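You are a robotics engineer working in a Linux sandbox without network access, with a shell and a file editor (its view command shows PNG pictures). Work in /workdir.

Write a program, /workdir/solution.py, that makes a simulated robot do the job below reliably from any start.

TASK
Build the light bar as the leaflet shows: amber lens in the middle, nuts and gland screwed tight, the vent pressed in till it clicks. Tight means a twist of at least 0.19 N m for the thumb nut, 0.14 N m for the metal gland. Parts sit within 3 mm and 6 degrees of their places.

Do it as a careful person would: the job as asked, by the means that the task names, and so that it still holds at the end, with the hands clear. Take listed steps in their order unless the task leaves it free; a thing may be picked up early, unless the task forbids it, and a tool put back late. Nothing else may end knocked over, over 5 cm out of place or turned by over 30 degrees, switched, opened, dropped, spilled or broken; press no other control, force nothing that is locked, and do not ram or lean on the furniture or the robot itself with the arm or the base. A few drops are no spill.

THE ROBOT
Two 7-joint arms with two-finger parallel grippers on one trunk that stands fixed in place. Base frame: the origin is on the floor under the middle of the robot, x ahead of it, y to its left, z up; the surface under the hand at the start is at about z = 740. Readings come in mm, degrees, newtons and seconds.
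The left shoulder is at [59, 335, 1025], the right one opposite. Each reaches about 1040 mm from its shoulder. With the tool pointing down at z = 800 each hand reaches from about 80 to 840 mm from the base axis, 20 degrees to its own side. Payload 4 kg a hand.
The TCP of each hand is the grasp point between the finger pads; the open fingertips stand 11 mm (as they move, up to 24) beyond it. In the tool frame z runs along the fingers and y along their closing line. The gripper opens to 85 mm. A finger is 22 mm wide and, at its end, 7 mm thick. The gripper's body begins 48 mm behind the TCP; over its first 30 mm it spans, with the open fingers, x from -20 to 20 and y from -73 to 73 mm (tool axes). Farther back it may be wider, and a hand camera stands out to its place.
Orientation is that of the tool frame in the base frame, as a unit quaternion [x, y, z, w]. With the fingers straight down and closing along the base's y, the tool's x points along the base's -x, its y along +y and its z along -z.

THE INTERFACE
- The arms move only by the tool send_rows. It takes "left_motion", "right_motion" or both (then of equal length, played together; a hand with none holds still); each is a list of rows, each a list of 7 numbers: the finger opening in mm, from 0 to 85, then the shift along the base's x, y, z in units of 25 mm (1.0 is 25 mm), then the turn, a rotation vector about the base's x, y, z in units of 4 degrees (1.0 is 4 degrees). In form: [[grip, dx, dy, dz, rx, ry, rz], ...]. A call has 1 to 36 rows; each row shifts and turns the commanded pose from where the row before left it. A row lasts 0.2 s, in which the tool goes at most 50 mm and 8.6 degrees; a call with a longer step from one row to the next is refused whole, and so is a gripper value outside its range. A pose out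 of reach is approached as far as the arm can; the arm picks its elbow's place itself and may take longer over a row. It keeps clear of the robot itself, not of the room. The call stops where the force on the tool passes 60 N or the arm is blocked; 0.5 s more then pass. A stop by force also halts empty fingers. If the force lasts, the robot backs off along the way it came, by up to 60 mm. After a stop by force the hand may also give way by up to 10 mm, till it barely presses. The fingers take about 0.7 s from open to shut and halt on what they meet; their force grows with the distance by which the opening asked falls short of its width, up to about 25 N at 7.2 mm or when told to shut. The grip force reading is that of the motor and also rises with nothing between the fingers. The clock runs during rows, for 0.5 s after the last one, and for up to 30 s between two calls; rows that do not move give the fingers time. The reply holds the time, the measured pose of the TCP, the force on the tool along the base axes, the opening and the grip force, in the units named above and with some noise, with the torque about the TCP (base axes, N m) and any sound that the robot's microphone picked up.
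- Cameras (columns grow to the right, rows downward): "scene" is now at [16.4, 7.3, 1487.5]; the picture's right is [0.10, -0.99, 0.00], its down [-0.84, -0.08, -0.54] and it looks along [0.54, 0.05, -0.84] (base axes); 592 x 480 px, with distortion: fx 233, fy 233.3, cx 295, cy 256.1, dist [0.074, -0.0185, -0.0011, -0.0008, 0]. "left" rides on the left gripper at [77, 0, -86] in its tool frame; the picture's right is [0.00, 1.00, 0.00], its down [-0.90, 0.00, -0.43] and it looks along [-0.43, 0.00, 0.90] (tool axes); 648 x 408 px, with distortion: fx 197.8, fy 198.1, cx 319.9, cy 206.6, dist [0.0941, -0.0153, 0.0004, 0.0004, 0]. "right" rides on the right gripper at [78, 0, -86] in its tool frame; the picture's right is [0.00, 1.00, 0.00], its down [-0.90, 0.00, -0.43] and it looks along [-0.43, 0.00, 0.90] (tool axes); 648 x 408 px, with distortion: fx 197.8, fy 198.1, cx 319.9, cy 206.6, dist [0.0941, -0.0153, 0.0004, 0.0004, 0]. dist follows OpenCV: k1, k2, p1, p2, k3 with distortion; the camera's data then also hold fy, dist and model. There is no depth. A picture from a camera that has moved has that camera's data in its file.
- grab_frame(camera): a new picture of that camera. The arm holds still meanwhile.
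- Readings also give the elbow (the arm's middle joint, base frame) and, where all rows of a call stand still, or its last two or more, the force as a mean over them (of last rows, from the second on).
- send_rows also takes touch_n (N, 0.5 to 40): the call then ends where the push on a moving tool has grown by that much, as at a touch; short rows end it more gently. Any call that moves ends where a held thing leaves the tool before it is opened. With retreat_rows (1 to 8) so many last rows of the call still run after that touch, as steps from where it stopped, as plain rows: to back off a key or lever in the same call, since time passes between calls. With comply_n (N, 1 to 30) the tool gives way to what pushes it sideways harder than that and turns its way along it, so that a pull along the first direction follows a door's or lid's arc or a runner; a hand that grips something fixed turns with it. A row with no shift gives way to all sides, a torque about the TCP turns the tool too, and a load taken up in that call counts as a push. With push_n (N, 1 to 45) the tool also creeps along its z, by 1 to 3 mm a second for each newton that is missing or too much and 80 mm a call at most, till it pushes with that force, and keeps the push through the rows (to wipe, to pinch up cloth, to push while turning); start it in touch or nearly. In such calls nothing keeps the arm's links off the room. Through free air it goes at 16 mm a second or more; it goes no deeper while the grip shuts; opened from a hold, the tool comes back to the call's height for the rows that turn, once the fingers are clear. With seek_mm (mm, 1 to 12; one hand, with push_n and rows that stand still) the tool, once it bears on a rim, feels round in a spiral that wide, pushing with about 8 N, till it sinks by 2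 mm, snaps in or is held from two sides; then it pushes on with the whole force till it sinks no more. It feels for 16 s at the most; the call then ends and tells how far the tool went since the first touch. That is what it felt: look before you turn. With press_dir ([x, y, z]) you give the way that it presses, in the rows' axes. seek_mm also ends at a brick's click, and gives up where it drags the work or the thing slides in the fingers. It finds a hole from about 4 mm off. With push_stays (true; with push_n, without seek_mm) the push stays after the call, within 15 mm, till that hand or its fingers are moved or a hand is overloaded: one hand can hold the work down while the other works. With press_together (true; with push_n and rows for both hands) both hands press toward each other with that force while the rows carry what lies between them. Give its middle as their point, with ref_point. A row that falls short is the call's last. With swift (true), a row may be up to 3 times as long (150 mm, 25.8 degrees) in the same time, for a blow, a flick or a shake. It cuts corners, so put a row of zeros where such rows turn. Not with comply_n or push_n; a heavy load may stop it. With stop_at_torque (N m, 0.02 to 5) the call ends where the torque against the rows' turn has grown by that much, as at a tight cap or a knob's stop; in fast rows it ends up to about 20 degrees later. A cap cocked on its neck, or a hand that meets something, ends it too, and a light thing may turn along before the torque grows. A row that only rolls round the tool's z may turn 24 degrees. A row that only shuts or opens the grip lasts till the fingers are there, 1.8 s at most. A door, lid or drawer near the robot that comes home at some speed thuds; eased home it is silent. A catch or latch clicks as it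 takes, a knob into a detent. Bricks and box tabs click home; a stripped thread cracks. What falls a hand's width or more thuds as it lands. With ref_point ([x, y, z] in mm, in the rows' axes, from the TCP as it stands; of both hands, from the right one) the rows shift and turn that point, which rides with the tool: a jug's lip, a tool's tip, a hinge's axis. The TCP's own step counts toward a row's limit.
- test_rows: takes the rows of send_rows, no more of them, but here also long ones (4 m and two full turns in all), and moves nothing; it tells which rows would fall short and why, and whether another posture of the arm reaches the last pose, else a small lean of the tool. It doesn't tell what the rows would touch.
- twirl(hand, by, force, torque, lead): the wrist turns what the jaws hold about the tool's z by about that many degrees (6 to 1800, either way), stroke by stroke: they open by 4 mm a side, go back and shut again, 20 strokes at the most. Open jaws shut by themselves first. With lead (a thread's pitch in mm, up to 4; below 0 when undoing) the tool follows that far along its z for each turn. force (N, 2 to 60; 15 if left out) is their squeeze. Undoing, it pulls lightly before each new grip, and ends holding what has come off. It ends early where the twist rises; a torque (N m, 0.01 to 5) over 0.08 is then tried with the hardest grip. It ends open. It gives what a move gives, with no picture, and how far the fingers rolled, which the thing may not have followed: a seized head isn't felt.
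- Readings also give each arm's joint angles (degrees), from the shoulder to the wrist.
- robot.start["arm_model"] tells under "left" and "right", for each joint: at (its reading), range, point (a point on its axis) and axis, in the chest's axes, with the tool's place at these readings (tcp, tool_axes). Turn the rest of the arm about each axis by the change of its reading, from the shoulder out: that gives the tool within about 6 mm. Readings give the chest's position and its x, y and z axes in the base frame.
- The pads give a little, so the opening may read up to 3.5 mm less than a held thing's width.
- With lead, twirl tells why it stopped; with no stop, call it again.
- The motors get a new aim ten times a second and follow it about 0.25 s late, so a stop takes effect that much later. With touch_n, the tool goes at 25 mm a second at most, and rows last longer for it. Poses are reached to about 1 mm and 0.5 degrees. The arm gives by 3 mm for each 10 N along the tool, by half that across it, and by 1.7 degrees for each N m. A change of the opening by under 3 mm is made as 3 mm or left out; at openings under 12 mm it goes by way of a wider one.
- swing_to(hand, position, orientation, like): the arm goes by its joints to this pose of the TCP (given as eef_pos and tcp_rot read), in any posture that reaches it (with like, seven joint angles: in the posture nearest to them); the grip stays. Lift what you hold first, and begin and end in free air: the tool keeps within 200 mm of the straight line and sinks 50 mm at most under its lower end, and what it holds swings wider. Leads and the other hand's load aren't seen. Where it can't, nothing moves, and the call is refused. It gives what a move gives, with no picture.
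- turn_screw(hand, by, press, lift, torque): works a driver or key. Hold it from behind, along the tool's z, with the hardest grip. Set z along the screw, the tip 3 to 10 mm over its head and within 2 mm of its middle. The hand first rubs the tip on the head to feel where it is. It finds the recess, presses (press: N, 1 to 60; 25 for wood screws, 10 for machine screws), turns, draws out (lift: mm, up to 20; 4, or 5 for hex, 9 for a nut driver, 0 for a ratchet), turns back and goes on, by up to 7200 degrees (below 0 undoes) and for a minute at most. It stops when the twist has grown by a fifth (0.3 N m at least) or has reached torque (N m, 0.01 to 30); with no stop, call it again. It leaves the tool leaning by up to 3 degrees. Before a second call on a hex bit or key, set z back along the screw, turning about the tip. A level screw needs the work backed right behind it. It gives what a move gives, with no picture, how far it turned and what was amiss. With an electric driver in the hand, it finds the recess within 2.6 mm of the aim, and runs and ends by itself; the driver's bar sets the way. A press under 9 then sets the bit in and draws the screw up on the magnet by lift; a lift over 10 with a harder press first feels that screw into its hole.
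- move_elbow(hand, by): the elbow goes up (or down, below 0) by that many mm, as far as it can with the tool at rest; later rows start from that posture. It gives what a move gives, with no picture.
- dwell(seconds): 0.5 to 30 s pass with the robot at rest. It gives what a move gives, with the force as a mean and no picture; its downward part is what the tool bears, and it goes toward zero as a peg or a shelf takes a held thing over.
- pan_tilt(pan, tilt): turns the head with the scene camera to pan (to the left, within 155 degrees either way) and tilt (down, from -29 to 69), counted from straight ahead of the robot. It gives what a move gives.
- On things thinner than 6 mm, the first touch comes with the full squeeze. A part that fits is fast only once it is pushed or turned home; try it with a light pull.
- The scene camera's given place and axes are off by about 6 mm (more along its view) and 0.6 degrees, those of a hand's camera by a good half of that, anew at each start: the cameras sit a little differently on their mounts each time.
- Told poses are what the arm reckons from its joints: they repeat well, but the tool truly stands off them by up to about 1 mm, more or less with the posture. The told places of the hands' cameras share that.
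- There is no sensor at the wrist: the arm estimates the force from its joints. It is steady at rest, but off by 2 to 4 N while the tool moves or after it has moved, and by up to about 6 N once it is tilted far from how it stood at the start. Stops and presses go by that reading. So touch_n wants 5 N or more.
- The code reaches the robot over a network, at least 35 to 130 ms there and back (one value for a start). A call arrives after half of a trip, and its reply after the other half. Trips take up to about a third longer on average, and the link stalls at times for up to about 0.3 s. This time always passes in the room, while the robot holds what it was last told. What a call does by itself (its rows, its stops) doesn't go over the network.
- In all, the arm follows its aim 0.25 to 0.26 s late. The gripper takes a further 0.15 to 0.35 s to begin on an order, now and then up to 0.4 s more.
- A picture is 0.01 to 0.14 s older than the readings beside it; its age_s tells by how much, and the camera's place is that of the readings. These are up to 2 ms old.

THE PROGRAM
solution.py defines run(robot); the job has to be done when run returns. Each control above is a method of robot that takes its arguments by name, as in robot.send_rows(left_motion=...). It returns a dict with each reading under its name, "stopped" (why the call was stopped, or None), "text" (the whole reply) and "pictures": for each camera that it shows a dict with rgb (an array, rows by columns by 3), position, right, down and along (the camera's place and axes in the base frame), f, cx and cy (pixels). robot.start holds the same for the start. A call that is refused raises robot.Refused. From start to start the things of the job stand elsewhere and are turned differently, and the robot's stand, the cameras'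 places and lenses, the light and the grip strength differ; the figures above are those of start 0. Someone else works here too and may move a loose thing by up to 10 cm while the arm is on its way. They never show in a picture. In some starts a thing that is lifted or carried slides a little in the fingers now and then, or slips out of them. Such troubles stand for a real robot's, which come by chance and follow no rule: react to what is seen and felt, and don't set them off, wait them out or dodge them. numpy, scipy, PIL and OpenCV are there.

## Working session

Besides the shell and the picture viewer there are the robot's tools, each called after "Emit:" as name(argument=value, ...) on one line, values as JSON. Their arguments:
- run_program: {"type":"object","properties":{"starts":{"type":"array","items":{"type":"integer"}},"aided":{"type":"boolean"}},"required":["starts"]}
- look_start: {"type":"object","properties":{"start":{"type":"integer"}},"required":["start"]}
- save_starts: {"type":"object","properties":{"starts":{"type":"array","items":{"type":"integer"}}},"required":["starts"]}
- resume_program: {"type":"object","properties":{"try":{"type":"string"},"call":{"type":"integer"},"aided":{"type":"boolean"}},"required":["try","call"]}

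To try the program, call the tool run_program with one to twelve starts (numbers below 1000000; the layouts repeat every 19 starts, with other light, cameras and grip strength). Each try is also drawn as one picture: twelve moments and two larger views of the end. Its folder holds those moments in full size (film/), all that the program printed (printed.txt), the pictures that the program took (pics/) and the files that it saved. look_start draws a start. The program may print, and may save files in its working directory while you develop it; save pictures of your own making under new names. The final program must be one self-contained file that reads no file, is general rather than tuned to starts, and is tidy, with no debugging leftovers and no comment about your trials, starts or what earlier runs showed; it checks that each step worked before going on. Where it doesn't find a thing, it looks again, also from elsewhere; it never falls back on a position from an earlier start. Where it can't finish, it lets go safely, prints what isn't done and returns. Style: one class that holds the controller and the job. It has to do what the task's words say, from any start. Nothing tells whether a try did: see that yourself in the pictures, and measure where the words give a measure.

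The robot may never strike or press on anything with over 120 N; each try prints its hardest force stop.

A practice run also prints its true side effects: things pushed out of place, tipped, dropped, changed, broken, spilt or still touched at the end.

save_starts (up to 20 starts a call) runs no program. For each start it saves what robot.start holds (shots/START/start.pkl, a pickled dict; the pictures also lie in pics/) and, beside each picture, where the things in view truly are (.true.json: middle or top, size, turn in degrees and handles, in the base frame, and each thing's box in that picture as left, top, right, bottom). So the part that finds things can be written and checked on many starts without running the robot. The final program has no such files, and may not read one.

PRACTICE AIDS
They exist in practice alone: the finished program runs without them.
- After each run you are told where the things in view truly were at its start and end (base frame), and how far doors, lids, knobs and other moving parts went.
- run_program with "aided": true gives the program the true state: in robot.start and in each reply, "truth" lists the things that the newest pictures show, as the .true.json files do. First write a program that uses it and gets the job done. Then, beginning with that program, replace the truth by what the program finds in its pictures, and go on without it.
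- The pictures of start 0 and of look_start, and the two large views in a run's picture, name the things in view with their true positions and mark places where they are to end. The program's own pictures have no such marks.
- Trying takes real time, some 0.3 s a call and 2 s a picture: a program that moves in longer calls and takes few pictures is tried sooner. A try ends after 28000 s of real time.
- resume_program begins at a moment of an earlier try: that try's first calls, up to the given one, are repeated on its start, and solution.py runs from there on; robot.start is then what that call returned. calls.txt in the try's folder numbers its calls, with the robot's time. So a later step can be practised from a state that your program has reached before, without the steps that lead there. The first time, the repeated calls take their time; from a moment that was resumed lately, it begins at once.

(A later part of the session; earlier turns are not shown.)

Emit:
resume_program(try="045_start100", call=776, aided=true)

```text
start 100: the program ran to its end; ended at 2328 s after 775 calls; force stops 0; side effects: none; picture: runs/049_start100/film.png
truly, at the start (base frame, mm): finned lamp base middle [613.0, 21.0, 759.0], turned -92.0 degrees; potted driver middle [698.0, 276.0, 751.0], turned -107.0 degrees; led module middle [559.0, 346.0, 744.0], turned 169.0 degrees; reflector cup middle [805.0, 274.0, 752.0], turned 1.0 degrees; flood lens middle [562.0, 497.0, 749.0], turned -116.0 degrees; led module middle [458.0, 413.0, 744.0], turned -130.0 degrees; reflector cup middle [546.0, 268.0, 752.0], turned 89.0 degrees; amber lens middle [727.0, 444.0, 749.0], turned 13.0 degrees; led module middle [898.0, 194.0, 744.0], turned -158.0 degrees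; reflector cup middle [457.0, 180.0, 752.0], turned 104.0 degrees; flood lens middle [633.0, 247.0, 749.0], turned -85.0 degrees; lamp gasket middle [494.0, -4.0, 754.0], turned -94.0 degrees; lamp hood middle [727.0, 26.0, 761.0], turned -93.0 degrees; thumb nut middle [763.0, -172.0, 749.0], turned 158.0 degrees; thumb nut middle [446.0, -227.0, 749.0], turned -25.0 degrees; thumb nut middle [755.0, -253.0, 749.0], turned -62.0 degrees
truly, at the end (base frame, mm): finned lamp base middle [614.0, 25.0, 759.0], turned -92.0 degrees; potted driver middle [617.0, 129.0, 775.0], turned 88.0 degrees; led module middle [614.0, 35.0, 768.0], turned 88.0 degrees; flood lens middle [616.0, 82.0, 794.0], turned 137.0 degrees; led module middle [616.0, 82.0, 768.0], turned 88.0 degrees; amber lens middle [614.0, 35.0, 794.0], turned -93.0 degrees; led module middle [613.0, -12.0, 768.0], turned 87.0 degrees; reflector cup middle [616.0, 82.0, 778.0], turned 26.0 degrees; flood lens middle [613.0, -13.0, 794.0], turned -118.0 degrees; lamp gasket middle [615.0, 56.0, 766.0], turned -92.0 degrees; lamp hood middle [616.0, 56.0, 789.0], turned -92.0 degrees; thumb nut middle [620.0, 191.0, 785.0], turned -114.0 degrees; thumb nut middle [639.0, -70.0, 782.0], turned 68.0 degrees; thumb nut middle [583.0, -68.0, 782.0], turned 22.0 degrees; thumb nut middle [592.0, 182.0, 782.0], turned -162.0 degrees; metal gland middle [468.0, -332.0, 752.0], turned -53.0 degrees
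0.3/-0 -1.7/1 -1.8/3 -2.1/4 BAD
1.5 o [0.4 1.4] h -3.1 left [0.5 3.6] dn [0. 0.] [] -0.5/-0 -2.0/2 -2.2/3 -2.4/4 -3.1/5 BAD
2 o [0.5 1.9] h -inf left [-0.1  1.8] dn [0. 0.] [] -2.8/-0 -3.9/0 -5.1/0 -7.7/-0 -8.1/-0 BAD
0.5 o [0.1 0.5] h -inf left [-0.1  1.1] dn [0. 0.] [] -2.3/0 -4.3/-1 -5.4/-1 -7.3/-0 -8.8/-1 
1 o [-1.   0.2] h -inf left [-0.7  0. ] dn [0.1 0.4] [] -3.1/0 -4.1/1 -5.6/2 -6.2/2 -9.0/1 
1.5 o [0.9 1.2] h -inf left [0.6 1.7] dn [0. 0.] [] -2.6/-1 -3.7/-1 -5.7/-1 -6.4/-1 -8.4/-1 BAD
2 o [-1.7  1.1] h -inf left [-1.5  0.5] dn [0. 0.] [] -2.3/-0 -4.2/-0 -5.2/-0 -7.3/-1 -8.4/-1 BAD
0.5 o [-0.5 -0.1] h -inf left [-0.7  0.4] dn [-2.1 -0.3] [] -2.7/-1 -3.8/-1 -5.6/-1 -6.7/-1 -8.8/0 
1 o [0.2 1. ] h -inf left [-0.1  1.2] dn [0. 0.] [] -2.1/-0 -4.0/-0 -5.0/0 -6.9/-1 -8.0/0 
1.5 o [0.7 1.3] h -inf left [1.1 1.8] dn [0. 0.] [] -1.7/-1 -3.7/-1 -5.4/-1 -6.5/-1 -8.6/-2 BAD
2 o [-1.8 -0.9] h -inf left [-2.5 -0.4] dn [0. 0.] [] -2.1/-1 -4.0/-1 -5.0/-1 -6.9/-1 -8.0/-1 BAD
0.5 o [-0.5 -0.2] h -inf left [-0.7 -0.2] dn [-1.3 -0.2] [] -2.7/-0 -3.6/-0 -5.7/-1 -6.6/-1 -8.7/-1 
1 o [-0.8  0.5] h -inf left [-1.   0.7] dn [0. 0.] [] -2.5/2 -4.3/1 -5.3/2 -7.4/1 -8.2/1 
1.5 o [-1.3 -0.7] h -inf left [-0.8 -1. ] dn [0. 0.] [] -2.4/-2 -4.4/-1 -5.5/-1 -7.3/-0 -8.4/-1 BAD
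2 o [-0.3  2. ] h -inf left [-0.3  2.3] dn [0. 0.] [] -2.9/-0 -3.7/-1 -5.7/-0 -6.6/-0 -8.5/-0 BAD
0.5 o [0.3 0.4] h -inf left [0.2 0.6] dn [0. 0.] [] -2.4/-0 -4.5/-0 -5.4/-0 -7.5/-1 -8.5/-0 
1 o [0.5 0.8] h -inf left [0.1 1.4] dn [0. 0.] [] -2.8/0 -3.8/0 -5.5/0 -6.9/0 -8.8/0 BAD
1.5 o [0.2 1.5] h -inf left [0.3 1.7] dn [0. 0.] [] -2.8/-0 -3.8/-0 -5.9/-0 -6.5/-1 -8.8/-1 BAD
2 o [1.4 1.4] h -inf left [1.7 1.4] dn [0. 0.] [] -1.9/-0 -3.9/-0 -4.7/0 -6.8/0 -7.9/-0 BAD
0.5 o [-0.5 -0.1] h -inf left [-0.4 -0.5] dn [0. 0.] [] -2.4/1 -4.6/-0 -5.2/-0 -7.1/-1 -8.4/-2 
1 o [-0.5  0.9] h -inf left [-0.9  1.8] dn [0. 0.] [] -2.7/0 -3.6/0 -5.7/1 -6.7/-0 -8.2/-0 BAD
1.5 o [-1.2 -0.8] h -inf left [-1.7 -0.7] dn [0. 0.] [] -2.7/-0 -3.6/-0 -5.6/-1 -7.6/-1 -8.4/-2 BAD
2 o [-1.8  0.9] h -inf left [-1.6  1.1] dn [0. 0.] [] -2.5/-1 -3.5/-2 -5.6/-2 -6.4/-1 -8.4/-1 BAD
0.5 o [-0.3  0.4] h -inf left [-0.2  0.9] dn [0. 0.] [] -2.7/-0 -4.5/-0 -5.4/0 -7.4/1 -8.5/0 
1 o [0.4 0.9] h -inf left [0.1 0.9] dn [0. 0.] [] -2.9/-0 -3.6/0 -5.7/0 -6.8/0 -8.7/0 
1.5 o [0.7 1.3] h -inf left [0.6 1.4] dn [0. 0.] [] -2.5/1 -3.4/1 -5.1/1 -7.1/1 -8.1/1 BAD
2 o [-1.8  0.8] h -inf left [-1.1  0.8] dn [0. 0.] [] -2.1/0 -4.5/-1 -5.4/-1 -6.4/-1 -8.5/-1 BAD
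```

```bash
cd /workdir && cp tmp/final_045.py solution.py && wc -l solution.py dev/*.py && cat runs/049_start100/printed.txt | head -80
```

```text
  1173 solution.py
   199 dev/a_geo.py
   276 dev/b_see.py
   732 dev/c_job.py
   163 dev/core.py
   128 dev/d_data.py
    39 dev/z_dbg.py
    31 dev/z_drop.py
    21 dev/z_gland.py
    38 dev/z_range.py
    17 dev/z_seat.py
  2817 total
0.5 o [0.2 0.4] h -0.5 left [0.2 1.5] dn [-0.   0.7] [(787.0, 0)] 2.2/-2 1.1/-1 -0.5/1 -0.5/3 -0.5/4 BAD
1 o [0.1 1. ] h 1.1 left [0.4 0.6] dn [1.3 0.8] [(787.0, 0)] 4.1/-2 2.2/-2 1.2/-0 1.2/3 1.1/4 
1.5 o [-1.4 -0.4] h 0.9 left [1.2 1. ] dn [1.5 0.8] [(787.0, 0)] 0.9/-2 0.9/-1 0.9/2 0.9/4 0.9/7 BAD
2 o [0.1 2. ] h 1.8 left [0.7 2.7] dn [1.4 0.8] [(788.0, 0)] 2.9/-1 1.9/-1 1.8/2 1.8/3 1.8/4 BAD
0.5 o [-0.4  0.4] h 1.2 left [1.2 0.7] dn [1.5 0.9] [(787.0, 0)] 1.2/-2 1.2/0 1.2/2 1.2/5 1.2/6 BAD
1 o [-0.1  1. ] h 3.1 left [-0.1  1.2] dn [0. 0.] [(788.0, 10)] 6.1/-0 5.1/-0 3.2/1 3.2/3 3.1/6 
1.5 o [-1.   1.2] h 4.2 left [-0.9  0.9] dn [0. 0.] [(788.0, 8)] 5.5/-1 4.2/1 4.2/3 4.2/5 4.2/8 
2 o [-0.4  2. ] h 5.0 left [-1.1  1.1] dn [0. 0.] [(788.0, 1)] 8.4/-0 6.6/-0 5.0/-1 5.0/2 5.0/4 BAD
0.5 o [0.3 0.4] h 5.0 left [-0.2  1.1] dn [0. 0.] [(788.0, 1)] 7.8/0 6.9/-1 5.0/0 5.0/2 5.0/5 
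1 o [0.5 0.8] h 4.9 left [-0.6  0.7] dn [0. 0.] [(788.0, 0)] 6.3/0 5.4/0 5.1/3 5.1/5 4.9/6 
1.5 o [-1.4  0.6] h 5.3 left [-1.4  0.5] dn [0. 0.] [(787.0, 0)] 7.7/-2 6.7/-1 5.3/-1 5.3/2 5.3/4 BAD
2 o [-1.2 -1.6] h 99.0 left [-1.2 -1.2] dn [0. 0.] [(788.0, 26)] 10.2/-1 9.7/-2 8.1/-2 BAD
0.5 o [-0.3  0.4] h 3.1 left [-0.9  2.5] dn [0. 0.] [] 5.2/-1 4.2/1 4.1/2 3.1/3 3.1/4 BAD
1 o [-0.8  0.6] h 3.3 left [-0.8  1.3] dn [0. 0.] [] 7.1/-0 4.9/0 4.6/2 4.0/4 3.3/5 BAD
1.5 o [-1.1  1. ] h 3.0 left [-1.2  2.4] dn [-0.2  0.4] [] 4.7/-2 4.0/0 3.7/2 3.0/3 3.0/5 BAD
2 o [0.2 2. ] h -2.5 left [-0.1  4.6] dn [0. 0.] [] -0.9/-1 -1.5/2 -1.6/4 -2.3/5 -2.5/7 BAD
0.5 o [-0.5 -0.2] h -2.1 left [-0.9  1.7] dn [0. 0.] [] -1.1/-0 -1.2/2 -1.5/3 -1.8/5 -2.1/7 BAD
1 o [-0.2  1. ] h -2.1 left [0.4 2.5] dn [0. 0.] [] 0.2/0 -0.8/-0 -1.7/2 -1.6/4 -2.1/6 BAD
1.5 o [-1.5  0.1] h -2.3 left [-1.7  2.3] dn [ 0.3 -0.1] [] -0.5/-0 -1.7/1 -1.6/2 -1.9/4 -2.3/6 BAD
2 o [-1.8  0.9] h -2.1 left [-2.1  2.5] dn [0. 0.] [] 0.6/1 -0.7/1 -1.7/3 -1.7/5 -2.1/6 BAD
0.5 o [-0.5  0.2] h -2.3 left [-0.3  2.5] dn [0. 0.] [] 0.0/0 -0.9/0 -1.8/2 -1.8/3 -2.3/6 BAD
1 o [-0.8  0.6] h -2.1 left [-1.1  2.1] dn [0. 0.] [] 0.5/-0 -0.3/-0 -1.7/1 -1.8/3 -2.1/4 BAD
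1.5 o [0.4 1.4] h -3.1 left [0.5 3.6] dn [0. 0.] [] -0.5/-0 -2.0/2 -2.2/3 -2.4/4 -3.1/5 BAD
2 o [0.5 1.9] h -inf left [-0.1  1.8] dn [0. 0.] [] -2.8/-0 -3.9/0 -5.1/0 -7.7/-0 -8.1/-0 BAD
0.5 o [0.1 0.5] h -inf left [-0.1  1.1] dn [0. 0.] [] -2.3/0 -4.3/-1 -5.4/-1 -7.3/-0 -8.8/-1 
1 o [-1.   0.2] h -inf left [-0.7  0. ] dn [0.1 0.4] [] -3.1/0 -4.1/1 -5.6/2 -6.2/2 -9.0/1 
1.5 o [0.9 1.2] h -inf left [0.6 1.7] dn [0. 0.] [] -2.6/-1 -3.7/-1 -5.7/-1 -6.4/-1 -8.4/-1 BAD
2 o [-1.7  1.1] h -inf left [-1.5  0.5] dn [0. 0.] [] -2.3/-0 -4.2/-0 -5.2/-0 -7.3/-1 -8.4/-1 BAD
0.5 o [-0.5 -0.1] h -inf left [-0.7  0.4] dn [-2.1 -0.3] [] -2.7/-1 -3.8/-1 -5.6/-1 -6.7/-1 -8.8/0 
1 o [0.2 1. ] h -inf left [-0.1  1.2] dn [0. 0.] [] -2.1/-0 -4.0/-0 -5.0/0 -6.9/-1 -8.0/0 
1.5 o [0.7 1.3] h -inf left [1.1 1.8] dn [0. 0.] [] -1.7/-1 -3.7/-1 -5.4/-1 -6.5/-1 -8.6/-2 BAD
2 o [-1.8 -0.9] h -inf left [-2.5 -0.4] dn [0. 0.] [] -2.1/-1 -4.0/-1 -5.0/-1 -6.9/-1 -8.0/-1 BAD
0.5 o [-0.5 -0.2] h -inf left [-0.7 -0.2] dn [-1.3 -0.2] [] -2.7/-0 -3.6/-0 -5.7/-1 -6.6/-1 -8.7/-1 
1 o [-0.8  0.5] h -inf left [-1.   0.7] dn [0. 0.] [] -2.5/2 -4.3/1 -5.3/2 -7.4/1 -8.2/1 
1.5 o [-1.3 -0.7] h -inf left [-0.8 -1. ] dn [0. 0.] [] -2.4/-2 -4.4/-1 -5.5/-1 -7.3/-0 -8.4/-1 BAD
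2 o [-0.3  2. ] h -inf left [-0.3  2.3] dn [0. 0.] [] -2.9/-0 -3.7/-1 -5.7/-0 -6.6/-0 -8.5/-0 BAD
0.5 o [0.3 0.4] h -inf left [0.2 0.6] dn [0. 0.] [] -2.4/-0 -4.5/-0 -5.4/-0 -7.5/-1 -8.5/-0 
1 o [0.5 0.8] h -inf left [0.1 1.4] dn [0. 0.] [] -2.8/0 -3.8/0 -5.5/0 -6.9/0 -8.8/0 BAD
1.5 o [0.2 1.5] h -inf left [0.3 1.7] dn [0. 0.] [] -2.8/-0 -3.8/-0 -5.9/-0 -6.5/-1 -8.8/-1 BAD
2 o [1.4 1.4] h -inf left [1.7 1.4] dn [0. 0.] [] -1.9/-0 -3.9/-0 -4.7/0 -6.8/0 -7.9/-0 BAD
0.5 o [-0.5 -0.1] h -inf left [-0.4 -0.5] dn [0. 0.] [] -2.4/1 -4.6/-0 -5.2/-0 -7.1/-1 -8.4/-2 
1 o [-0.5  0.9] h -inf left [-0.9  1.8] dn [0. 0.] [] -2.7/0 -3.6/0 -5.7/1 -6.7/-0 -8.2/-0 BAD
1.5 o [-1.2 -0.8] h -inf left [-1.7 -0.7] dn [0. 0.] [] -2.7/-0 -3.6/-0 -5.6/-1 -7.6/-1 -8.4/-2 BAD
2 o [-1.8  0.9] h -inf left [-1.6  1.1] dn [0. 0.] [] -2.5/-1 -3.5/-2 -5.6/-2 -6.4/-1 -8.4/-1 BAD
0.5 o [-0.3  0.4] h -inf left [-0.2  0.9] dn [0. 0.] [] -2.7/-0 -4.5/-0 -5.4/0 -7.4/1 -8.5/0 
1 o [0.4 0.9] h -inf left [0.1 0.9] dn [0. 0.] [] -2.9/-0 -3.6/0 -5.7/0 -6.8/0 -8.7/0 
1.5 o [0.7 1.3] h -inf left [0.6 1.4] dn [0. 0.] [] -2.5/1 -3.4/1 -5.1/1 -7.1/1 -8.1/1 BAD
2 o [-1.8  0.8] h -inf left [-1.1  0.8] dn [0. 0.] [] -2.1/0 -4.5/-1 -5.4/-1 -6.4/-1 -8.5/-1 BAD
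```

```bash
cd /workdir && cat dev/c_job.py
```

```text
# The leaflet, and what an arm can do

# The height of the base's plate, of the gasket's rack and of safe travel, and where the cover sits along the base.
PLATE, RACK, TRAVEL, COVER = 23.5, 12., 130., -31.2
# How high above a thing's foot the fingertips take it, how wide it is there if not as wide as all over, and its top.
TIPS = dict(driver=7., module=1.5, cup=15., flood=7., amber=7., gasket=-7., hood=22., nut=8., vent=11., gland=13.)
WAISTS = dict(hood=56., gland=26.)
TOPS = dict(base=24., gasket=16., hood=42.)
# A thread's pitch, the twist that tightens it, the stroke that there is room for, and how many strokes run free.
THREADS = dict(nut=Item(pitch=1., twist=.28, stroke=70., free=23),
               gland=Item(pitch=1.5, twist=.22, stroke=120., free=7))
# Where the camera hangs to look over the table: x, y and the tool's yaw.
OUTLOOKS = [(430, 130, 0), (430, 400, 0), (690, 330, 0), (690, -330, 0), (430, -400, 0), (430, -130, 0),
            (640, -30, 0), (560, -450, -50), (390, -220, 70), (390, 220, -70), (560, 480, 50), (760, 420, 30),
            (760, -420, -30)]
# The cells of the maps of the table.
GROUND = np.stack(np.meshgrid(np.arange(200, 1100, 2.), np.arange(-800, 800, 2.), 0., indexing='ij'), -1)[:, :, 0]
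# The sideways offsets at which a part is tried in its place.
NUDGES = [(0, 0), (-1.3, 0), (1.3, 0), (0, 1.3), (0, -1.3), (-2.6, 0), (2.6, 0),
          *itertools.product((-1.5, 1.5), repeat=2)]


def seat(kind, x, y=0., z=0., rim=0., yaw=0.):
    """A place on the base: z above its plate, rim how much higher the part first meets it, yaw that of the tool."""
    return Item(kind=kind, at=np.array([x, y, PLATE + z]), rim=rim, yaw=yaw, hand=None, spun=False)


def leaflet():
    lamps = (-57.2, -10.2, 36.8)
    return ([seat('driver', -104.1, rim=9)] + [seat('module', x, rim=9) for x in lamps]
            + [seat('cup', x, z=2, rim=7.5) for x in lamps]
            + [seat(kind, x, z=22, rim=5) for kind, x in zip(('flood', 'amber', 'flood'), lamps)]
            + [seat('gasket', COVER, rim=14.6), seat('hood', COVER, z=4, rim=10.6)]
            + [seat('nut', COVER + x, y, 14.2, 6, 20 * np.sign(x * y)) for x, y in np.array(STUDS)[[0, 3, 1, 2]]]
            + [seat('gland', *GLAND_HOLE, z=-1, rim=2), seat('vent', *VENT_HOLE, z=-6.5, rim=6.5, yaw=90)])


def cells(grid, points):
    """What a map of the table holds at these points."""
    index = np.clip((points[..., :2] - GROUND[0, 0, :2]) / 2 + .5, 0, np.array(grid.shape) - 1).astype(int)
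    return grid[index[..., 0], index[..., 1]]


def hull(opening):
    """Points on the underside of the hand, in the tool's frame."""
    half, tip = opening / 2, tip_reach(opening)
    return np.array([(x, side * (half + y), tip) for x in (-12, -6, 0, 6, 12) for y in (0, 4.5, 9) for side in (1, -1)]
                    + [(x, side * (half + y), tip - 40) for x in (-14, 14) for y in (20, 33) for side in (1, -1)]
                    + [(x, y, -62) for x in (50, 104) for y in (-25, 25)]
                    + [(x, y, z) for x, y in ((-45, 0), (-30, 35), (-30, -35)) for z in (-85, -130, -190)])


def strain(hand, pos, rot):
    """How awkward a pose is for an arm; infinite where it is out of reach."""
    arm = pos + rot @ WRIST_AT - hand.shoulder
    length, twist = np.linalg.norm(arm), abs(wrap(heading(rot) - bearing(arm)))
    if not 295 < length < 722 or twist > 145:
        return np.inf
    corner = np.arccos((length ** 2 + FOREARM ** 2 - UPPER_ARM ** 2) / (2 * FOREARM * length))
    pitch = corner - np.arcsin(arm[2] / length)
    bend = -rot[:, 2] @ (arm * FLAT / np.linalg.norm(arm[:2]) * np.sin(pitch) + UP * np.cos(pitch))
    cramp = max(0, length - 680, 340 - length, 430 - np.linalg.norm(arm + 2 * hand.shoulder * (0, 1, 0)))
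    return cramp / 10 + twist / 60 + 10 * max(0, .35 - bend) if bend > .1 else np.inf


def flipped(hand):
    """Whether the shoulder or the forearm has rolled over, which leaves the arm less room to turn."""
    return hand.joints[1] < -25 or abs(hand.joints[4]) > 100


def clash(hand, maps, pos, rot, opening):
    """How badly a hand would run into what stands on the table."""
    points = pos + hull(opening) @ rot.T
    close, near = (cells(heights, points) - (points[:, 2] - hand.table - 3) for heights in maps)
    return 8. * np.sum(close > 3) + .5 * np.sum(near > 3)


def holding(hand, thing, yaw, lean=0., tilt=0.):
    """A grasp: the tool's pose, and where the thing then sits in the tool's frame.

    A fallen part that is taken with the tool leaning toward its top is held as the pose that it is turned into.
    """
    kind, spec, level, rot = thing.kind, KINDS[thing.kind], tool(yaw, lean), tool(yaw, lean, tilt)
    length, width, _ = spec.size
    width = length if spec.period and abs(wrap(yaw - thing.yaw, 180)) > 45 else WAISTS.get(part_of(kind), width)
    pose, foot = rz(thing.yaw if spec.period else yaw), np.zeros(3)
    if kind in FALLEN:
        kind = spec.then if lean == -30 and (yaw == thing.yaw or not spec.period) else kind
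        turn = spec.tilt - getattr(KINDS[kind], 'tilt', 0)
        depth = min((HEADS[each] - 1.5 - 11 * abs(np.sin(slant))) / np.cos(slant)
                    for each, slant in zip((thing.kind, kind), np.radians([lean, lean + turn])))
        pose = pose @ spin([0, turn, 0])
        tips = UP * HEADS[thing.kind] + level[:, 2] * min(depth, 9)
        foot = UP * HEADS[thing.kind] - pose[:, 2] * HEADS[kind]
    else:
        sag = 11 * np.sin(np.radians(lean))
        tips = UP * (max(TIPS[kind], hand.table + 1 - thing.pos[2]) + abs(sag)) + rz(yaw)[:, 0] * sag
    load = Item(kind=kind, width=width, drop=0., under=max(0, -tips[2]), rot=level.T @ pose,
                at=level.T @ (foot - tips) + UP * tip_reach(width))
    pos = thing.pos + tips - rot[:, 2] * tip_reach(width)
    return Item(hand=hand, pos=pos, rot=rot, load=load, opening=min(85, width + 14))


def setting(load, foot, yaw):
    """The tool's pose that stands a held thing on a spot."""
    rot = rz(yaw) @ load.rot.T
    return foot + UP * load.drop - rot @ load.at, rot


class Setback(Exception):
    """A step that didn't work and may be tried again."""


class LightBar:
    """The controller and the job.

    leads are places where a part may lie, long holds the measured poses of the base, the gasket and the hood, and
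    ground tells for each cell of the table whether it was seen free (1) or taken (-1).
    """

    def __init__(self, robot):
        self.robot = robot
        self.hands = [Item(name=name, shoulder=at, mount=np.zeros(6), table=740., load=None, parked=False)
                      for name, at in SHOULDERS.items()]
        self.snapped = False
        self.read(robot.start)
        for hand in self.hands:
            self.resync(hand)
            picture = robot.start['pictures'][hand.name]
            hand.lever = camera_axes(picture) @ (picture['position'] - hand.pos)
            hand.opening = 85.
        self.ground = np.zeros(GROUND.shape[:2], np.int8)
        self.outlooks = itertools.cycle(OUTLOOKS)
        self.leads, self.long, self.todo, self.done = [], {}, leaflet(), []
        self.failed_grasps, self.retries = [], 0

    # Moving

    def read(self, reply):
        self.reply, self.clock = reply, reply.get('clock', getattr(self, 'clock', 0))  #dbg
        self.snapped |= 'snap' in reply.get('text', '')
        for line in reply.get('text', '').split('\n'):  #dbg
            if line.startswith('heard'): print('   ', line)  #dbg
        for hand in self.hands:
            if hand.name + '_eef_pos' in reply:
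                hand.pos = np.array(reply[hand.name + '_eef_pos'], float)
                hand.rot = Rotation.from_quat(reply[hand.name + '_tcp_rot']).as_matrix()
                hand.width, hand.force = reply[hand.name + '_grip_width'], reply[hand.name + '_force'][2]
                hand.joints = reply[hand.name + '_joint angles']
        return reply

    def resync(self, hand):
        """Takes the pose that was reached as the commanded one; its yaw counts on past half a turn."""
        ahead = bearing(hand.pos + hand.rot @ WRIST_AT - hand.shoulder) - np.sign(hand.shoulder[1]) * hand.joints[6]
        hand.aim = (hand.pos, hand.rot, ahead + wrap(heading(hand.rot) - ahead))

    def make_room(self, hand):
        """Only one arm at a time is out over the table."""
        if hand.parked:
            for other in self.hands:
                self.park(other)

    def rows(self, hand, poses, step, turn, trim=0.):
        """Rows through the poses that keep the wrist from winding up; trim makes up for part of the last error."""
        pos, rot, yaw = hand.aim
        pos, rot, rows = pos + trim * (hand.pos - pos), spin(trim * angles(hand.rot @ rot.T)) @ rot, []
        for goal, goal_rot in poses:
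            ahead = bearing(goal + goal_rot @ WRIST_AT - hand.shoulder)
            swing = wrap(heading(goal_rot) - yaw)
            if abs(yaw + swing - ahead) > 170:
                swing = ahead + wrap(heading(goal_rot) - ahead) - yaw
            rest = angles(rz(-swing) @ goal_rot @ rot.T)
            count = int(max(np.linalg.norm(goal - pos) / step, (abs(swing) + np.linalg.norm(rest)) / turn)) + 1
            stages = [rz(swing * k) @ spin(rest * k) for k in np.linspace(0, 1, count + 1)]
            rows += [[float(hand.opening), *((goal - pos) / count / 25).tolist(), *(angles(b @ a.T) / 4).tolist()]
                     for a, b in zip(stages, stages[1:])]
            pos, rot, yaw = goal, goal_rot, yaw + swing
        return rows, (pos, rot, yaw)

    def can_go(self, hand, *poses):
        self.make_room(hand)
        rows, _ = self.rows(hand, poses, 400, 60)
        try:
            text = self.robot.test_rows(**{hand.name + '_motion': rows})['text']
        except self.robot.Refused:
            return False
        if 'fall short' in text: print('   no:', hand.name, poses[-1][0].round(), round(heading(poses[-1][1])), text[-150:])  #dbg
        return 'fall short' not in text

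    def send(self, hand, rows, **guards):
        for first in range(0, len(rows), 36):
            reply = self.read(self.robot.send_rows(**{hand.name + '_motion': rows[first:first + 36]}, **guards))
            if stopped := reply['stopped']:
                print('   stop at', hand.pos, round(self.clock), hand.width)  #dbg
                self.resync(hand)
                raise Setback(f'the {hand.name} hand was stopped: {stopped}')

    def go(self, hand, *poses, step=40., trim=0., hold=0, give=12., **guards):
        self.make_room(hand)
        hand.parked = False
        rows, hand.aim = self.rows(hand, poses, step, 8., trim)
        self.send(hand, rows + [[float(hand.opening), 0, 0, 0, 0, 0, 0]] * hold, **guards)
        if np.linalg.norm(hand.pos - hand.aim[0]) > give:
            print('   short', hand.pos, hand.aim[0], hand.joints)  #dbg
            self.resync(hand)
            raise Setback(f'the {hand.name} hand fell short')

    def grip(self, hand, opening):
        hand.opening = opening
        self.send(hand, [[float(opening), 0, 0, 0, 0, 0, 0]])

    def above(self, hand, pos, rot, height):
        """The pose raised to a height, and drawn toward the shoulder where the arm needs that."""
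        pos = pos * FLAT + UP * max(height, pos[2])
        arm = pos + rot @ WRIST_AT - hand.shoulder
        spare = np.sqrt(724 ** 2 - arm[2] ** 2) / np.linalg.norm(arm[:2])
        return pos - arm * FLAT * max(0, 1 - spare), rot

    def route(self, hand, pos, rot, start=None):
        """Up, across at a safe height, and down."""
        here, here_rot = start or hand.aim[:2]
        height = max(hand.table + TRAVEL, min(here[2], pos[2]))
        rise = [(here + UP * 25, here_rot)] if here[2] < height - 40 else []
        return rise + [self.above(hand, here, here_rot, height), self.above(hand, pos, rot, height), (pos, rot)]

    def park(self, hand):
        """Takes a hand to the side, and there brings its arm back to its usual posture."""
        if hand.parked:
            return
        pos, rot = np.array([380., np.sign(hand.shoulder[1]) * 540, 1000.]), tool(0)
        if flipped(hand) and not hand.load:
            with contextlib.suppress(Setback):
                self.go(hand, *self.route(hand, pos, rot)[:-2], (pos, tool(heading(hand.rot))))
        else:
            self.go(hand, *self.route(hand, pos, rot))
        if (flipped(hand) or np.abs(np.subtract(hand.joints, POSTURE)).max() > 45) and not hand.load:
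            print('   unflip', hand.name, hand.joints)  #dbg
            self.read(self.robot.swing_to(hand=hand.name, position=pos.tolist(), like=POSTURE,
                                          orientation=Rotation.from_matrix(rot).as_quat().tolist()))
            print('   unflipped', hand.pos, hand.joints)  #dbg
            self.resync(hand)
        hand.parked = True

    def sink(self, hand, pos, rot, rim):
        """Lowers the tool toward a pose in small steps till it bears; returns how far above the pose that is."""
        self.go(hand, (pos + UP * (rim + 5), rot), step=5, trim=1, hold=2, touch_n=10)
        free = hand.force
        for height in np.arange(rim + 3.5, -9, -1.5):
            self.go(hand, (pos + UP * height, rot), trim=.6 * (height > rim and hand.force - free < 2.5), hold=2)
            if hand.force - free > 5:
                return hand.pos[2] - pos[2]
        return -np.inf

    # Seeing

    def look(self, hand):
        """A picture of a hand's camera, placed by the TCP's reading so that seeing and moving share one frame."""
        picture = self.read(self.robot.grab_frame(camera=hand.name))['pictures'][hand.name]
        axes = camera_axes(picture)
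        view = remount(Item(rgb=picture['rgb'].astype(np.float32), pos=hand.pos + axes.T @ hand.lever, rot=axes,
                            tool_pos=hand.pos, tool_rot=hand.rot,
                            **{key: picture[key] for key in ('f', 'fy', 'cx', 'cy', 'dist')}), hand.mount)
        view.hidden = view.fingers = finger_mask(view, hand)
        if hand.load:
            length, width, top = KINDS[hand.load.kind].size
            box = np.array(list(itertools.product((-length / 2 - 4, length / 2 + 4), (-width / 2 - 4, width / 2 + 4),
                                                  (0, TOPS.get(hand.load.kind, top + 12)))))
            view.hidden = view.fingers | blot(view, hand.pos + (hand.load.at + box @ hand.load.rot.T) @ hand.rot.T)
        self.keep(hand, view, picture['rgb'])  #dbg
        balance(view, hand.table)
        return view

    def peer(self, hand, spot, height, yaw, leans=(15, 25, 35, 45, 0), maps=None):
        """A picture from straight above a spot, which also renews the map of the table; None if out of reach."""
        if flipped(hand) and not hand.load:
            self.park(hand)
        for rise, turn, lean in itertools.product((0, 30), (0, 60, -60, 110, -110), [None] if hand.load else leans):
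            rot = rz(yaw + turn - heading(hand.load.rot.T)) @ hand.load.rot.T if hand.load else tool(yaw + turn, lean)
< truncated lines 281-446 >
...     return min((strain(hand, *setting(load, base.pos + base.rot @ step.at, yaw)), yaw)
                   for yaw in base.yaw + step.yaw + np.array([0, 180]))

    def seated(self, hand, step):
        """A part as it sits in its place, and the easier of the two grasps that put it there."""
        base = self.long['base']
        thing = Item(kind=step.kind, pos=base.pos + base.rot @ step.at, yaw=base.yaw)
        grasps = [holding(hand, thing, base.yaw + step.yaw + turn) for turn in (0, 180)]
        return thing, min(grasps, key=lambda grasp: strain(hand, grasp.pos, grasp.rot))

    def grasps(self, thing, step, first=None):
        """The ways to take a thing, best first; ready marks those that need no new grip for what comes next."""
        maps, spec, options = self.heights(thing), KINDS[thing.kind], []
        spacing = 15 if not spec.period else 90 if thing.kind in ('driver', 'module') else 180
        yaws = thing.yaw + np.arange(0, 360, spacing)
        leans = [0] if thing.kind == 'gasket' else [-30] * (thing.kind in FALLEN) + [-15, 0, 15, 30, 45]
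        tilts = [0, 6, -6, 12, -12] if thing.kind == 'hood' else [0]
        for hand, yaw, lean, tilt in itertools.product(self.hands, yaws, leans, tilts):
            grasp = holding(hand, thing, yaw, lean, tilt)
            cost = strain(hand, grasp.pos, grasp.rot)
            if cost == np.inf:
                continue
            square = not spec.period or abs(wrap(yaw - thing.yaw, 180)) < 45
            upright = not tilt and 0 <= lean <= (0 if step.kind in ('nut', 'gland', 'vent') else 15)
            after = self.seating(hand, grasp.load, step)[0] if square and upright else np.inf
            if thing.kind in FALLEN:
                after = np.inf if grasp.load.kind == thing.kind else 0
            cost += sum(4 + 8 * (np.linalg.norm(angles(old.rot @ grasp.rot.T)) < 25)
                        for old in self.failed_grasps if old.hand is hand and gap(old.pos, grasp.pos) < 40)
            grasp.ready = after < np.inf
            grasp.cost = (cost + min(after, 16) + clash(hand, maps, grasp.pos, grasp.rot, grasp.opening)
                          + abs(lean) * (.3 if grasp.ready else .1) + abs(tilt) + (hand is not first))
            options.append(grasp)
        return sorted(options, key=lambda grasp: grasp.cost)

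    def spare_spot(self, hand, step):
        """A free spot and a yaw from where the held thing can be taken for what comes next; else where it came from."""
        load, base, maps, options = hand.load, self.long['base'], self.heights(), []
        room = 2 * ndimage.distance_transform_edt(maps[0] == 0)
        length, width, _ = KINDS[load.kind].size
        spine = np.linspace(width - length, length - width, 7)[:, None] / 2
        for spot in GROUND[::12, ::12][room[::12, ::12] > width / 2 + 25] + UP * hand.table:
            for yaw in np.arange(0, 360, 30.):
                pos, rot = setting(load, spot, yaw)
                cost = strain(hand, pos, rot)
                space = cells(room, spot + spine * rz(yaw)[:, 0]).min() - width / 2
                if cost < np.inf and space > 25:
                    cost += gap(spot, hand.pos) / 150 + max(0, 60 - space) / 8
                    cost += min(max(0, gap(spot, other.shoulder) - 640, 360 - gap(spot, other.shoulder)) / 5
                                + 50 * (gap(base.pos + base.rot @ step.at, other.shoulder) > 710)
                                for other in self.hands)
                    options.append((cost, spot, yaw))
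        for _, spot, yaw in sorted(options, key=lambda option: option[0]):
            if clash(hand, maps, *setting(load, spot, yaw), load.width + 14) < 1:
                ways = self.grasps(Item(kind=load.kind, pos=spot, yaw=yaw), step, hand)
                if ways and ways[0].ready and self.can_go(hand, *self.route(hand, *setting(load, spot, yaw))):
                    return spot, yaw
        return load.origin

    # Handling

    def take(self, thing, grasp):
        hand, pos, rot, load = grasp.hand, grasp.pos, grasp.rot, grasp.load
        hand.opening = grasp.opening
        self.remember(thing.pos)
        self.failed_grasps.append(grasp)
        self.go(hand, *self.route(hand, pos - rot[:, 2] * (40 if thing.kind == 'gasket' else 35), rot), hold=2)
        if thing.kind not in FALLEN and beyond(self.long['base'], thing.pos) > 0:
            now = measure(self.look(hand), thing)
            print('   hover', (now.pos - thing.pos).round(1), round(now.yaw - thing.yaw, 1), round(now.share, 2))  #dbg
            if gap(now.pos, thing.pos) > 6 or now.share < KINDS[thing.kind].share / 2:
                raise Setback(f'the {thing.kind} has moved')
        if thing.kind == 'gasket':
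            self.go(hand, (pos + UP * 18, rot), trim=1, hold=2)
            self.go(hand, (pos + UP * 15, rot), trim=.7, hold=2)
            self.go(hand, (pos, rot), trim=.5, step=1.5, hold=1, touch_n=7)
        else:
            self.go(hand, (pos - rot[:, 2] * 3, rot), trim=1, hold=1, touch_n=9)
            self.go(hand, (pos, rot), trim=.7, hold=1)
        self.grip(hand, load.width - (14 if part_of(thing.kind) in WAISTS else 10))
        load.at = load.at + rot.T @ (pos - hand.pos) * (1, 0, 1)
        print('   took', thing.kind, 'err', (rot.T @ (hand.pos - pos)).round(1), 'width', hand.width)  #dbg
        if abs(hand.width - load.width) > 6:
            self.release(hand)
            raise Setback(f'the {thing.kind} is not between the fingers')
        self.failed_grasps.pop()
        hand.load, load.origin = load, (thing.pos, bearing(rot @ load.rot[:, 0]))
        load.view = self.look(hand)
        self.leads = [lead for lead in self.leads if gap(lead.pos, thing.pos) > 25]
        self.long.pop(thing.kind, None)
        self.go(hand, (pos + UP * 25, rot), step=12, hold=1)
        self.check_load(hand)

    def check_load(self, hand):
        if hand.width < hand.load.width - 6:
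            raise Setback(f'the {hand.load.kind} has slipped out')

    def release(self, hand):
        width, hand.load = hand.width, None
        self.grip(hand, min(85, width + 9))
        pos, rot, _ = hand.aim
        self.go(hand, (pos - rot[:, 2] * 30 + UP * 5, rot), step=12)

    def set_aside(self, hand, step):
        """Puts the held thing down on free table; returns where."""
        spot, yaw = self.spare_spot(hand, step)
        self.peer(hand, spot, 235, heading(setting(hand.load, spot, yaw)[1]))
        spot, yaw = self.spare_spot(hand, step)
        pos, rot = setting(hand.load, spot, yaw)
        print('   aside', spot.round(), yaw, round(heading(rot)))  #dbg
        self.go(hand, *self.route(hand, pos + UP * 25, rot), hold=1)
        self.check_load(hand)
        with contextlib.suppress(Setback):
            self.sink(hand, pos, rot, 8)
        print('   set down at', (hand.pos - pos).round(1))  #dbg
        thing = Item(kind=hand.load.kind, pos=spot, yaw=yaw)
        self.remember(spot)
        self.release(hand)
        return thing

    def fetch(self, step):
        """Gets a part into a hand in the grip that it is seated with; returns that hand."""
        thing = self.find(step.kind)
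        hand = self.nearest_hand(thing.pos)
        for _ in range(10):
            for grasp in self.grasps(thing, step, hand)[:25]:
                if self.can_go(grasp.hand, *self.route(grasp.hand, grasp.pos, grasp.rot)):
                    break
                self.failed_grasps.append(grasp)
            else:
                raise Setback(f'the {step.kind} is out of reach')
            print('   grasp', grasp.hand.name, round(heading(grasp.rot)), 'z', grasp.rot[:, 2].round(2), grasp.ready, round(grasp.cost, 1))  #dbg
            if grasp.hand is hand:
                self.take(thing, grasp)
                if grasp.ready and thing.kind not in FALLEN:
                    return hand
                thing = self.set_aside(hand, step)
                hand = self.grasps(thing, step, hand)[0].hand
            else:
                hand = grasp.hand
            thing = self.inspect(hand, thing)
            if not thing:
                raise Setback(f'the {step.kind} is not where it was seen')
        raise Setback(f'the {step.kind} could not be taken')

    def place(self, hand, step):
        """Seats the held part; where it rides on its pins or studs, it is lifted and tried a little to the side."""
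        load, self.snapped = hand.load, False
        foot, view = self.locate(hand, step)
        load.drop, yaw = slippage(view, load), self.seating(hand, load, step)[1]
        self.go(hand, *self.route(hand, *setting(load, foot + UP * (step.rim + 14), yaw)), hold=2)
        print('   drop', load.drop, end='')  #dbg
        load.drop = slippage(self.look(hand), load)
        print(' drop', load.drop)  #dbg
        self.check_load(hand)
        pos, rot = setting(load, foot, yaw)
        for nudge in NUDGES:
            height = self.sink(hand, pos + rot[:, :2] @ nudge * FLAT, rot, step.rim)
            print('   seat', nudge, round(height, 1), 'err', (hand.pos - pos).round(1), angles(hand.rot @ rot.T).round(1), round(hand.force, 1))  #dbg
            if -3.5 < height < min(3.5, step.rim / 2) + load.under:
                self.release(hand)
                self.confirm(hand, step)
                return
            self.go(hand, (pos + UP * (max(height, step.rim) + 9), rot))
            if height > step.rim + 3:
                break
        raise Setback(f'the {step.kind} does not go into its place')

    def confirm(self, hand, step):
        """Checks that a part that was let go over its place sits there; one that is stuck askew is taken off again."""
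        if not any(self.shows(hand, step, height) for height in (235, 190)):
            if step.kind != 'gasket':
                self.take(*self.seated(hand, step))
            raise Setback(f'the {step.kind} is not in its place')
        step.hand = hand

    def straddle(self, hand, step):
        """Lowers the open fingers round a part that stands on its thread; returns that pose."""
        _, grasp = self.seated(hand, step)
        pos, rot = grasp.pos, rz(THREADS[step.kind].stroke / 2) @ grasp.rot
        hand.opening = grasp.load.width + 11
        self.go(hand, *self.route(hand, pos + UP * 25, rot), hold=1)
        self.go(hand, (pos + UP * 3, rot), trim=1, hold=1, touch_n=9)
        self.go(hand, (pos, rot), trim=.7, hold=1)
        return pos, rot

    def screw(self, hand, step):
        """Runs a nut or the gland down its thread, then tightens it till the twist is reached twice in a row."""
        thread, width, stops = THREADS[step.kind], WAISTS.get(step.kind, KINDS[step.kind].size[1]), 0
        if not step.spun:
            self.straddle(hand, step)
            step.spun, count = True, int(np.ceil(thread.stroke / 20))
            self.send(hand, thread.free * [[opening, 0, 0, 0, 0, 0, way * turn / 4]
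                                           for opening, way in ((width - 11, -1), (width + 9, 1))
                                           for turn in [0] + count * [thread.stroke / count]])
            self.locate(hand, step)
        pos, rot = self.straddle(hand, step)
        for _ in range(thread.free + 10):
            reply = self.read(self.robot.twirl(hand=hand.name, by=thread.stroke, force=30, torque=thread.twist,
                                               lead=thread.pitch))
            self.resync(hand)
            hand.opening = hand.width
            print('   twirl', round(self.clock), (hand.pos - pos).round(1), hand.width, [l for l in reply['text'].split('\n') if l.startswith(('fingers', 'strokes', 'stopped'))])  #dbg
            if hand.width < width:
                step.hand, step.spun = None, False
                raise Setback(f'the {step.kind} is not on its thread')
            stops = stops + 1 if 'torque asked' in (reply['stopped'] or '') else 0
            if stops == 2:
                return
            self.go(hand, (pos, rot), hold=1)
        raise Setback(f'the {step.kind} does not get tight')

    def press(self, hand, step):
        """Presses the vent home with the shut fingers till it clicks."""
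        _, grasp = self.seated(hand, step)
        pos, rot = grasp.pos + UP * (KINDS['vent'].size[2] - TIPS['vent']), grasp.rot
        hand.opening = 0.
        self.go(hand, *self.route(hand, pos + UP * 25, rot), hold=1)
        self.go(hand, (pos + UP * 9, rot), trim=1, hold=2)
        free = hand.force
        for height in np.arange(7., -34, -2.):
            if self.snapped or hand.force - free > 50:
                break
            self.go(hand, (pos + UP * height, rot), hold=2, give=40)
            print('   press', height, (hand.pos - pos).round(1), round(hand.force - free, 1))  #dbg
        self.go(hand, (pos + UP * 30, rot))
        if not self.snapped:
            raise Setback('the vent has not clicked')

    # The job

    def find_base(self):
        for _ in range(6):
            self.survey()
        self.find('base')

    def build(self, step):
        if not step.hand:
            self.place(self.fetch(step), step)
        elif 'hood' in self.done:
            self.locate(step.hand, step)
        if step.kind in THREADS:
            self.screw(step.hand, step)
        elif step.kind == 'vent':
            self.press(step.hand, step)

    def recover(self):
        """Leaves the hands empty and clear after a setback; a part that slipped out may have dropped into its place."""
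        for hand in self.hands:
            if hand.load and hand.width > hand.load.width - 6:
                self.set_aside(hand, self.todo[0])
            elif hand.load:
                spot = hand.pos
                self.remember(spot)
                self.release(hand)
                if beyond(self.long['base'], spot) < 0:
                    self.confirm(hand, self.todo[0])

    def attempt(self, action, *args):
        self.failed_grasps = []
        for self.retries in range(10):
            try:
                if self.retries:
                    self.recover()
                action(*args)
                return True
            except (Setback, self.robot.Refused) as why:
                print('Setback:', why)
        return False

    def run(self):
        going = (all(self.attempt(action, hand) for action in (self.park, self.calibrate) for hand in self.hands)
                 and self.attempt(self.find_base))
        while going and self.todo:
            print('STEP', self.todo[0].kind, self.todo[0].at[:2], round(self.clock))  #dbg
            going = self.attempt(self.build, self.todo[0])
            if going:
                self.done.append(self.todo.pop(0).kind)
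        self.final()  #dbg
        self.attempt(self.recover)
        for hand in self.hands:
            self.attempt(self.park, hand)
        print('Not done: ' + ', '.join(step.kind for step in self.todo) if self.todo else 'The light bar is built.')


def run(robot):
    LightBar(robot).run()
```

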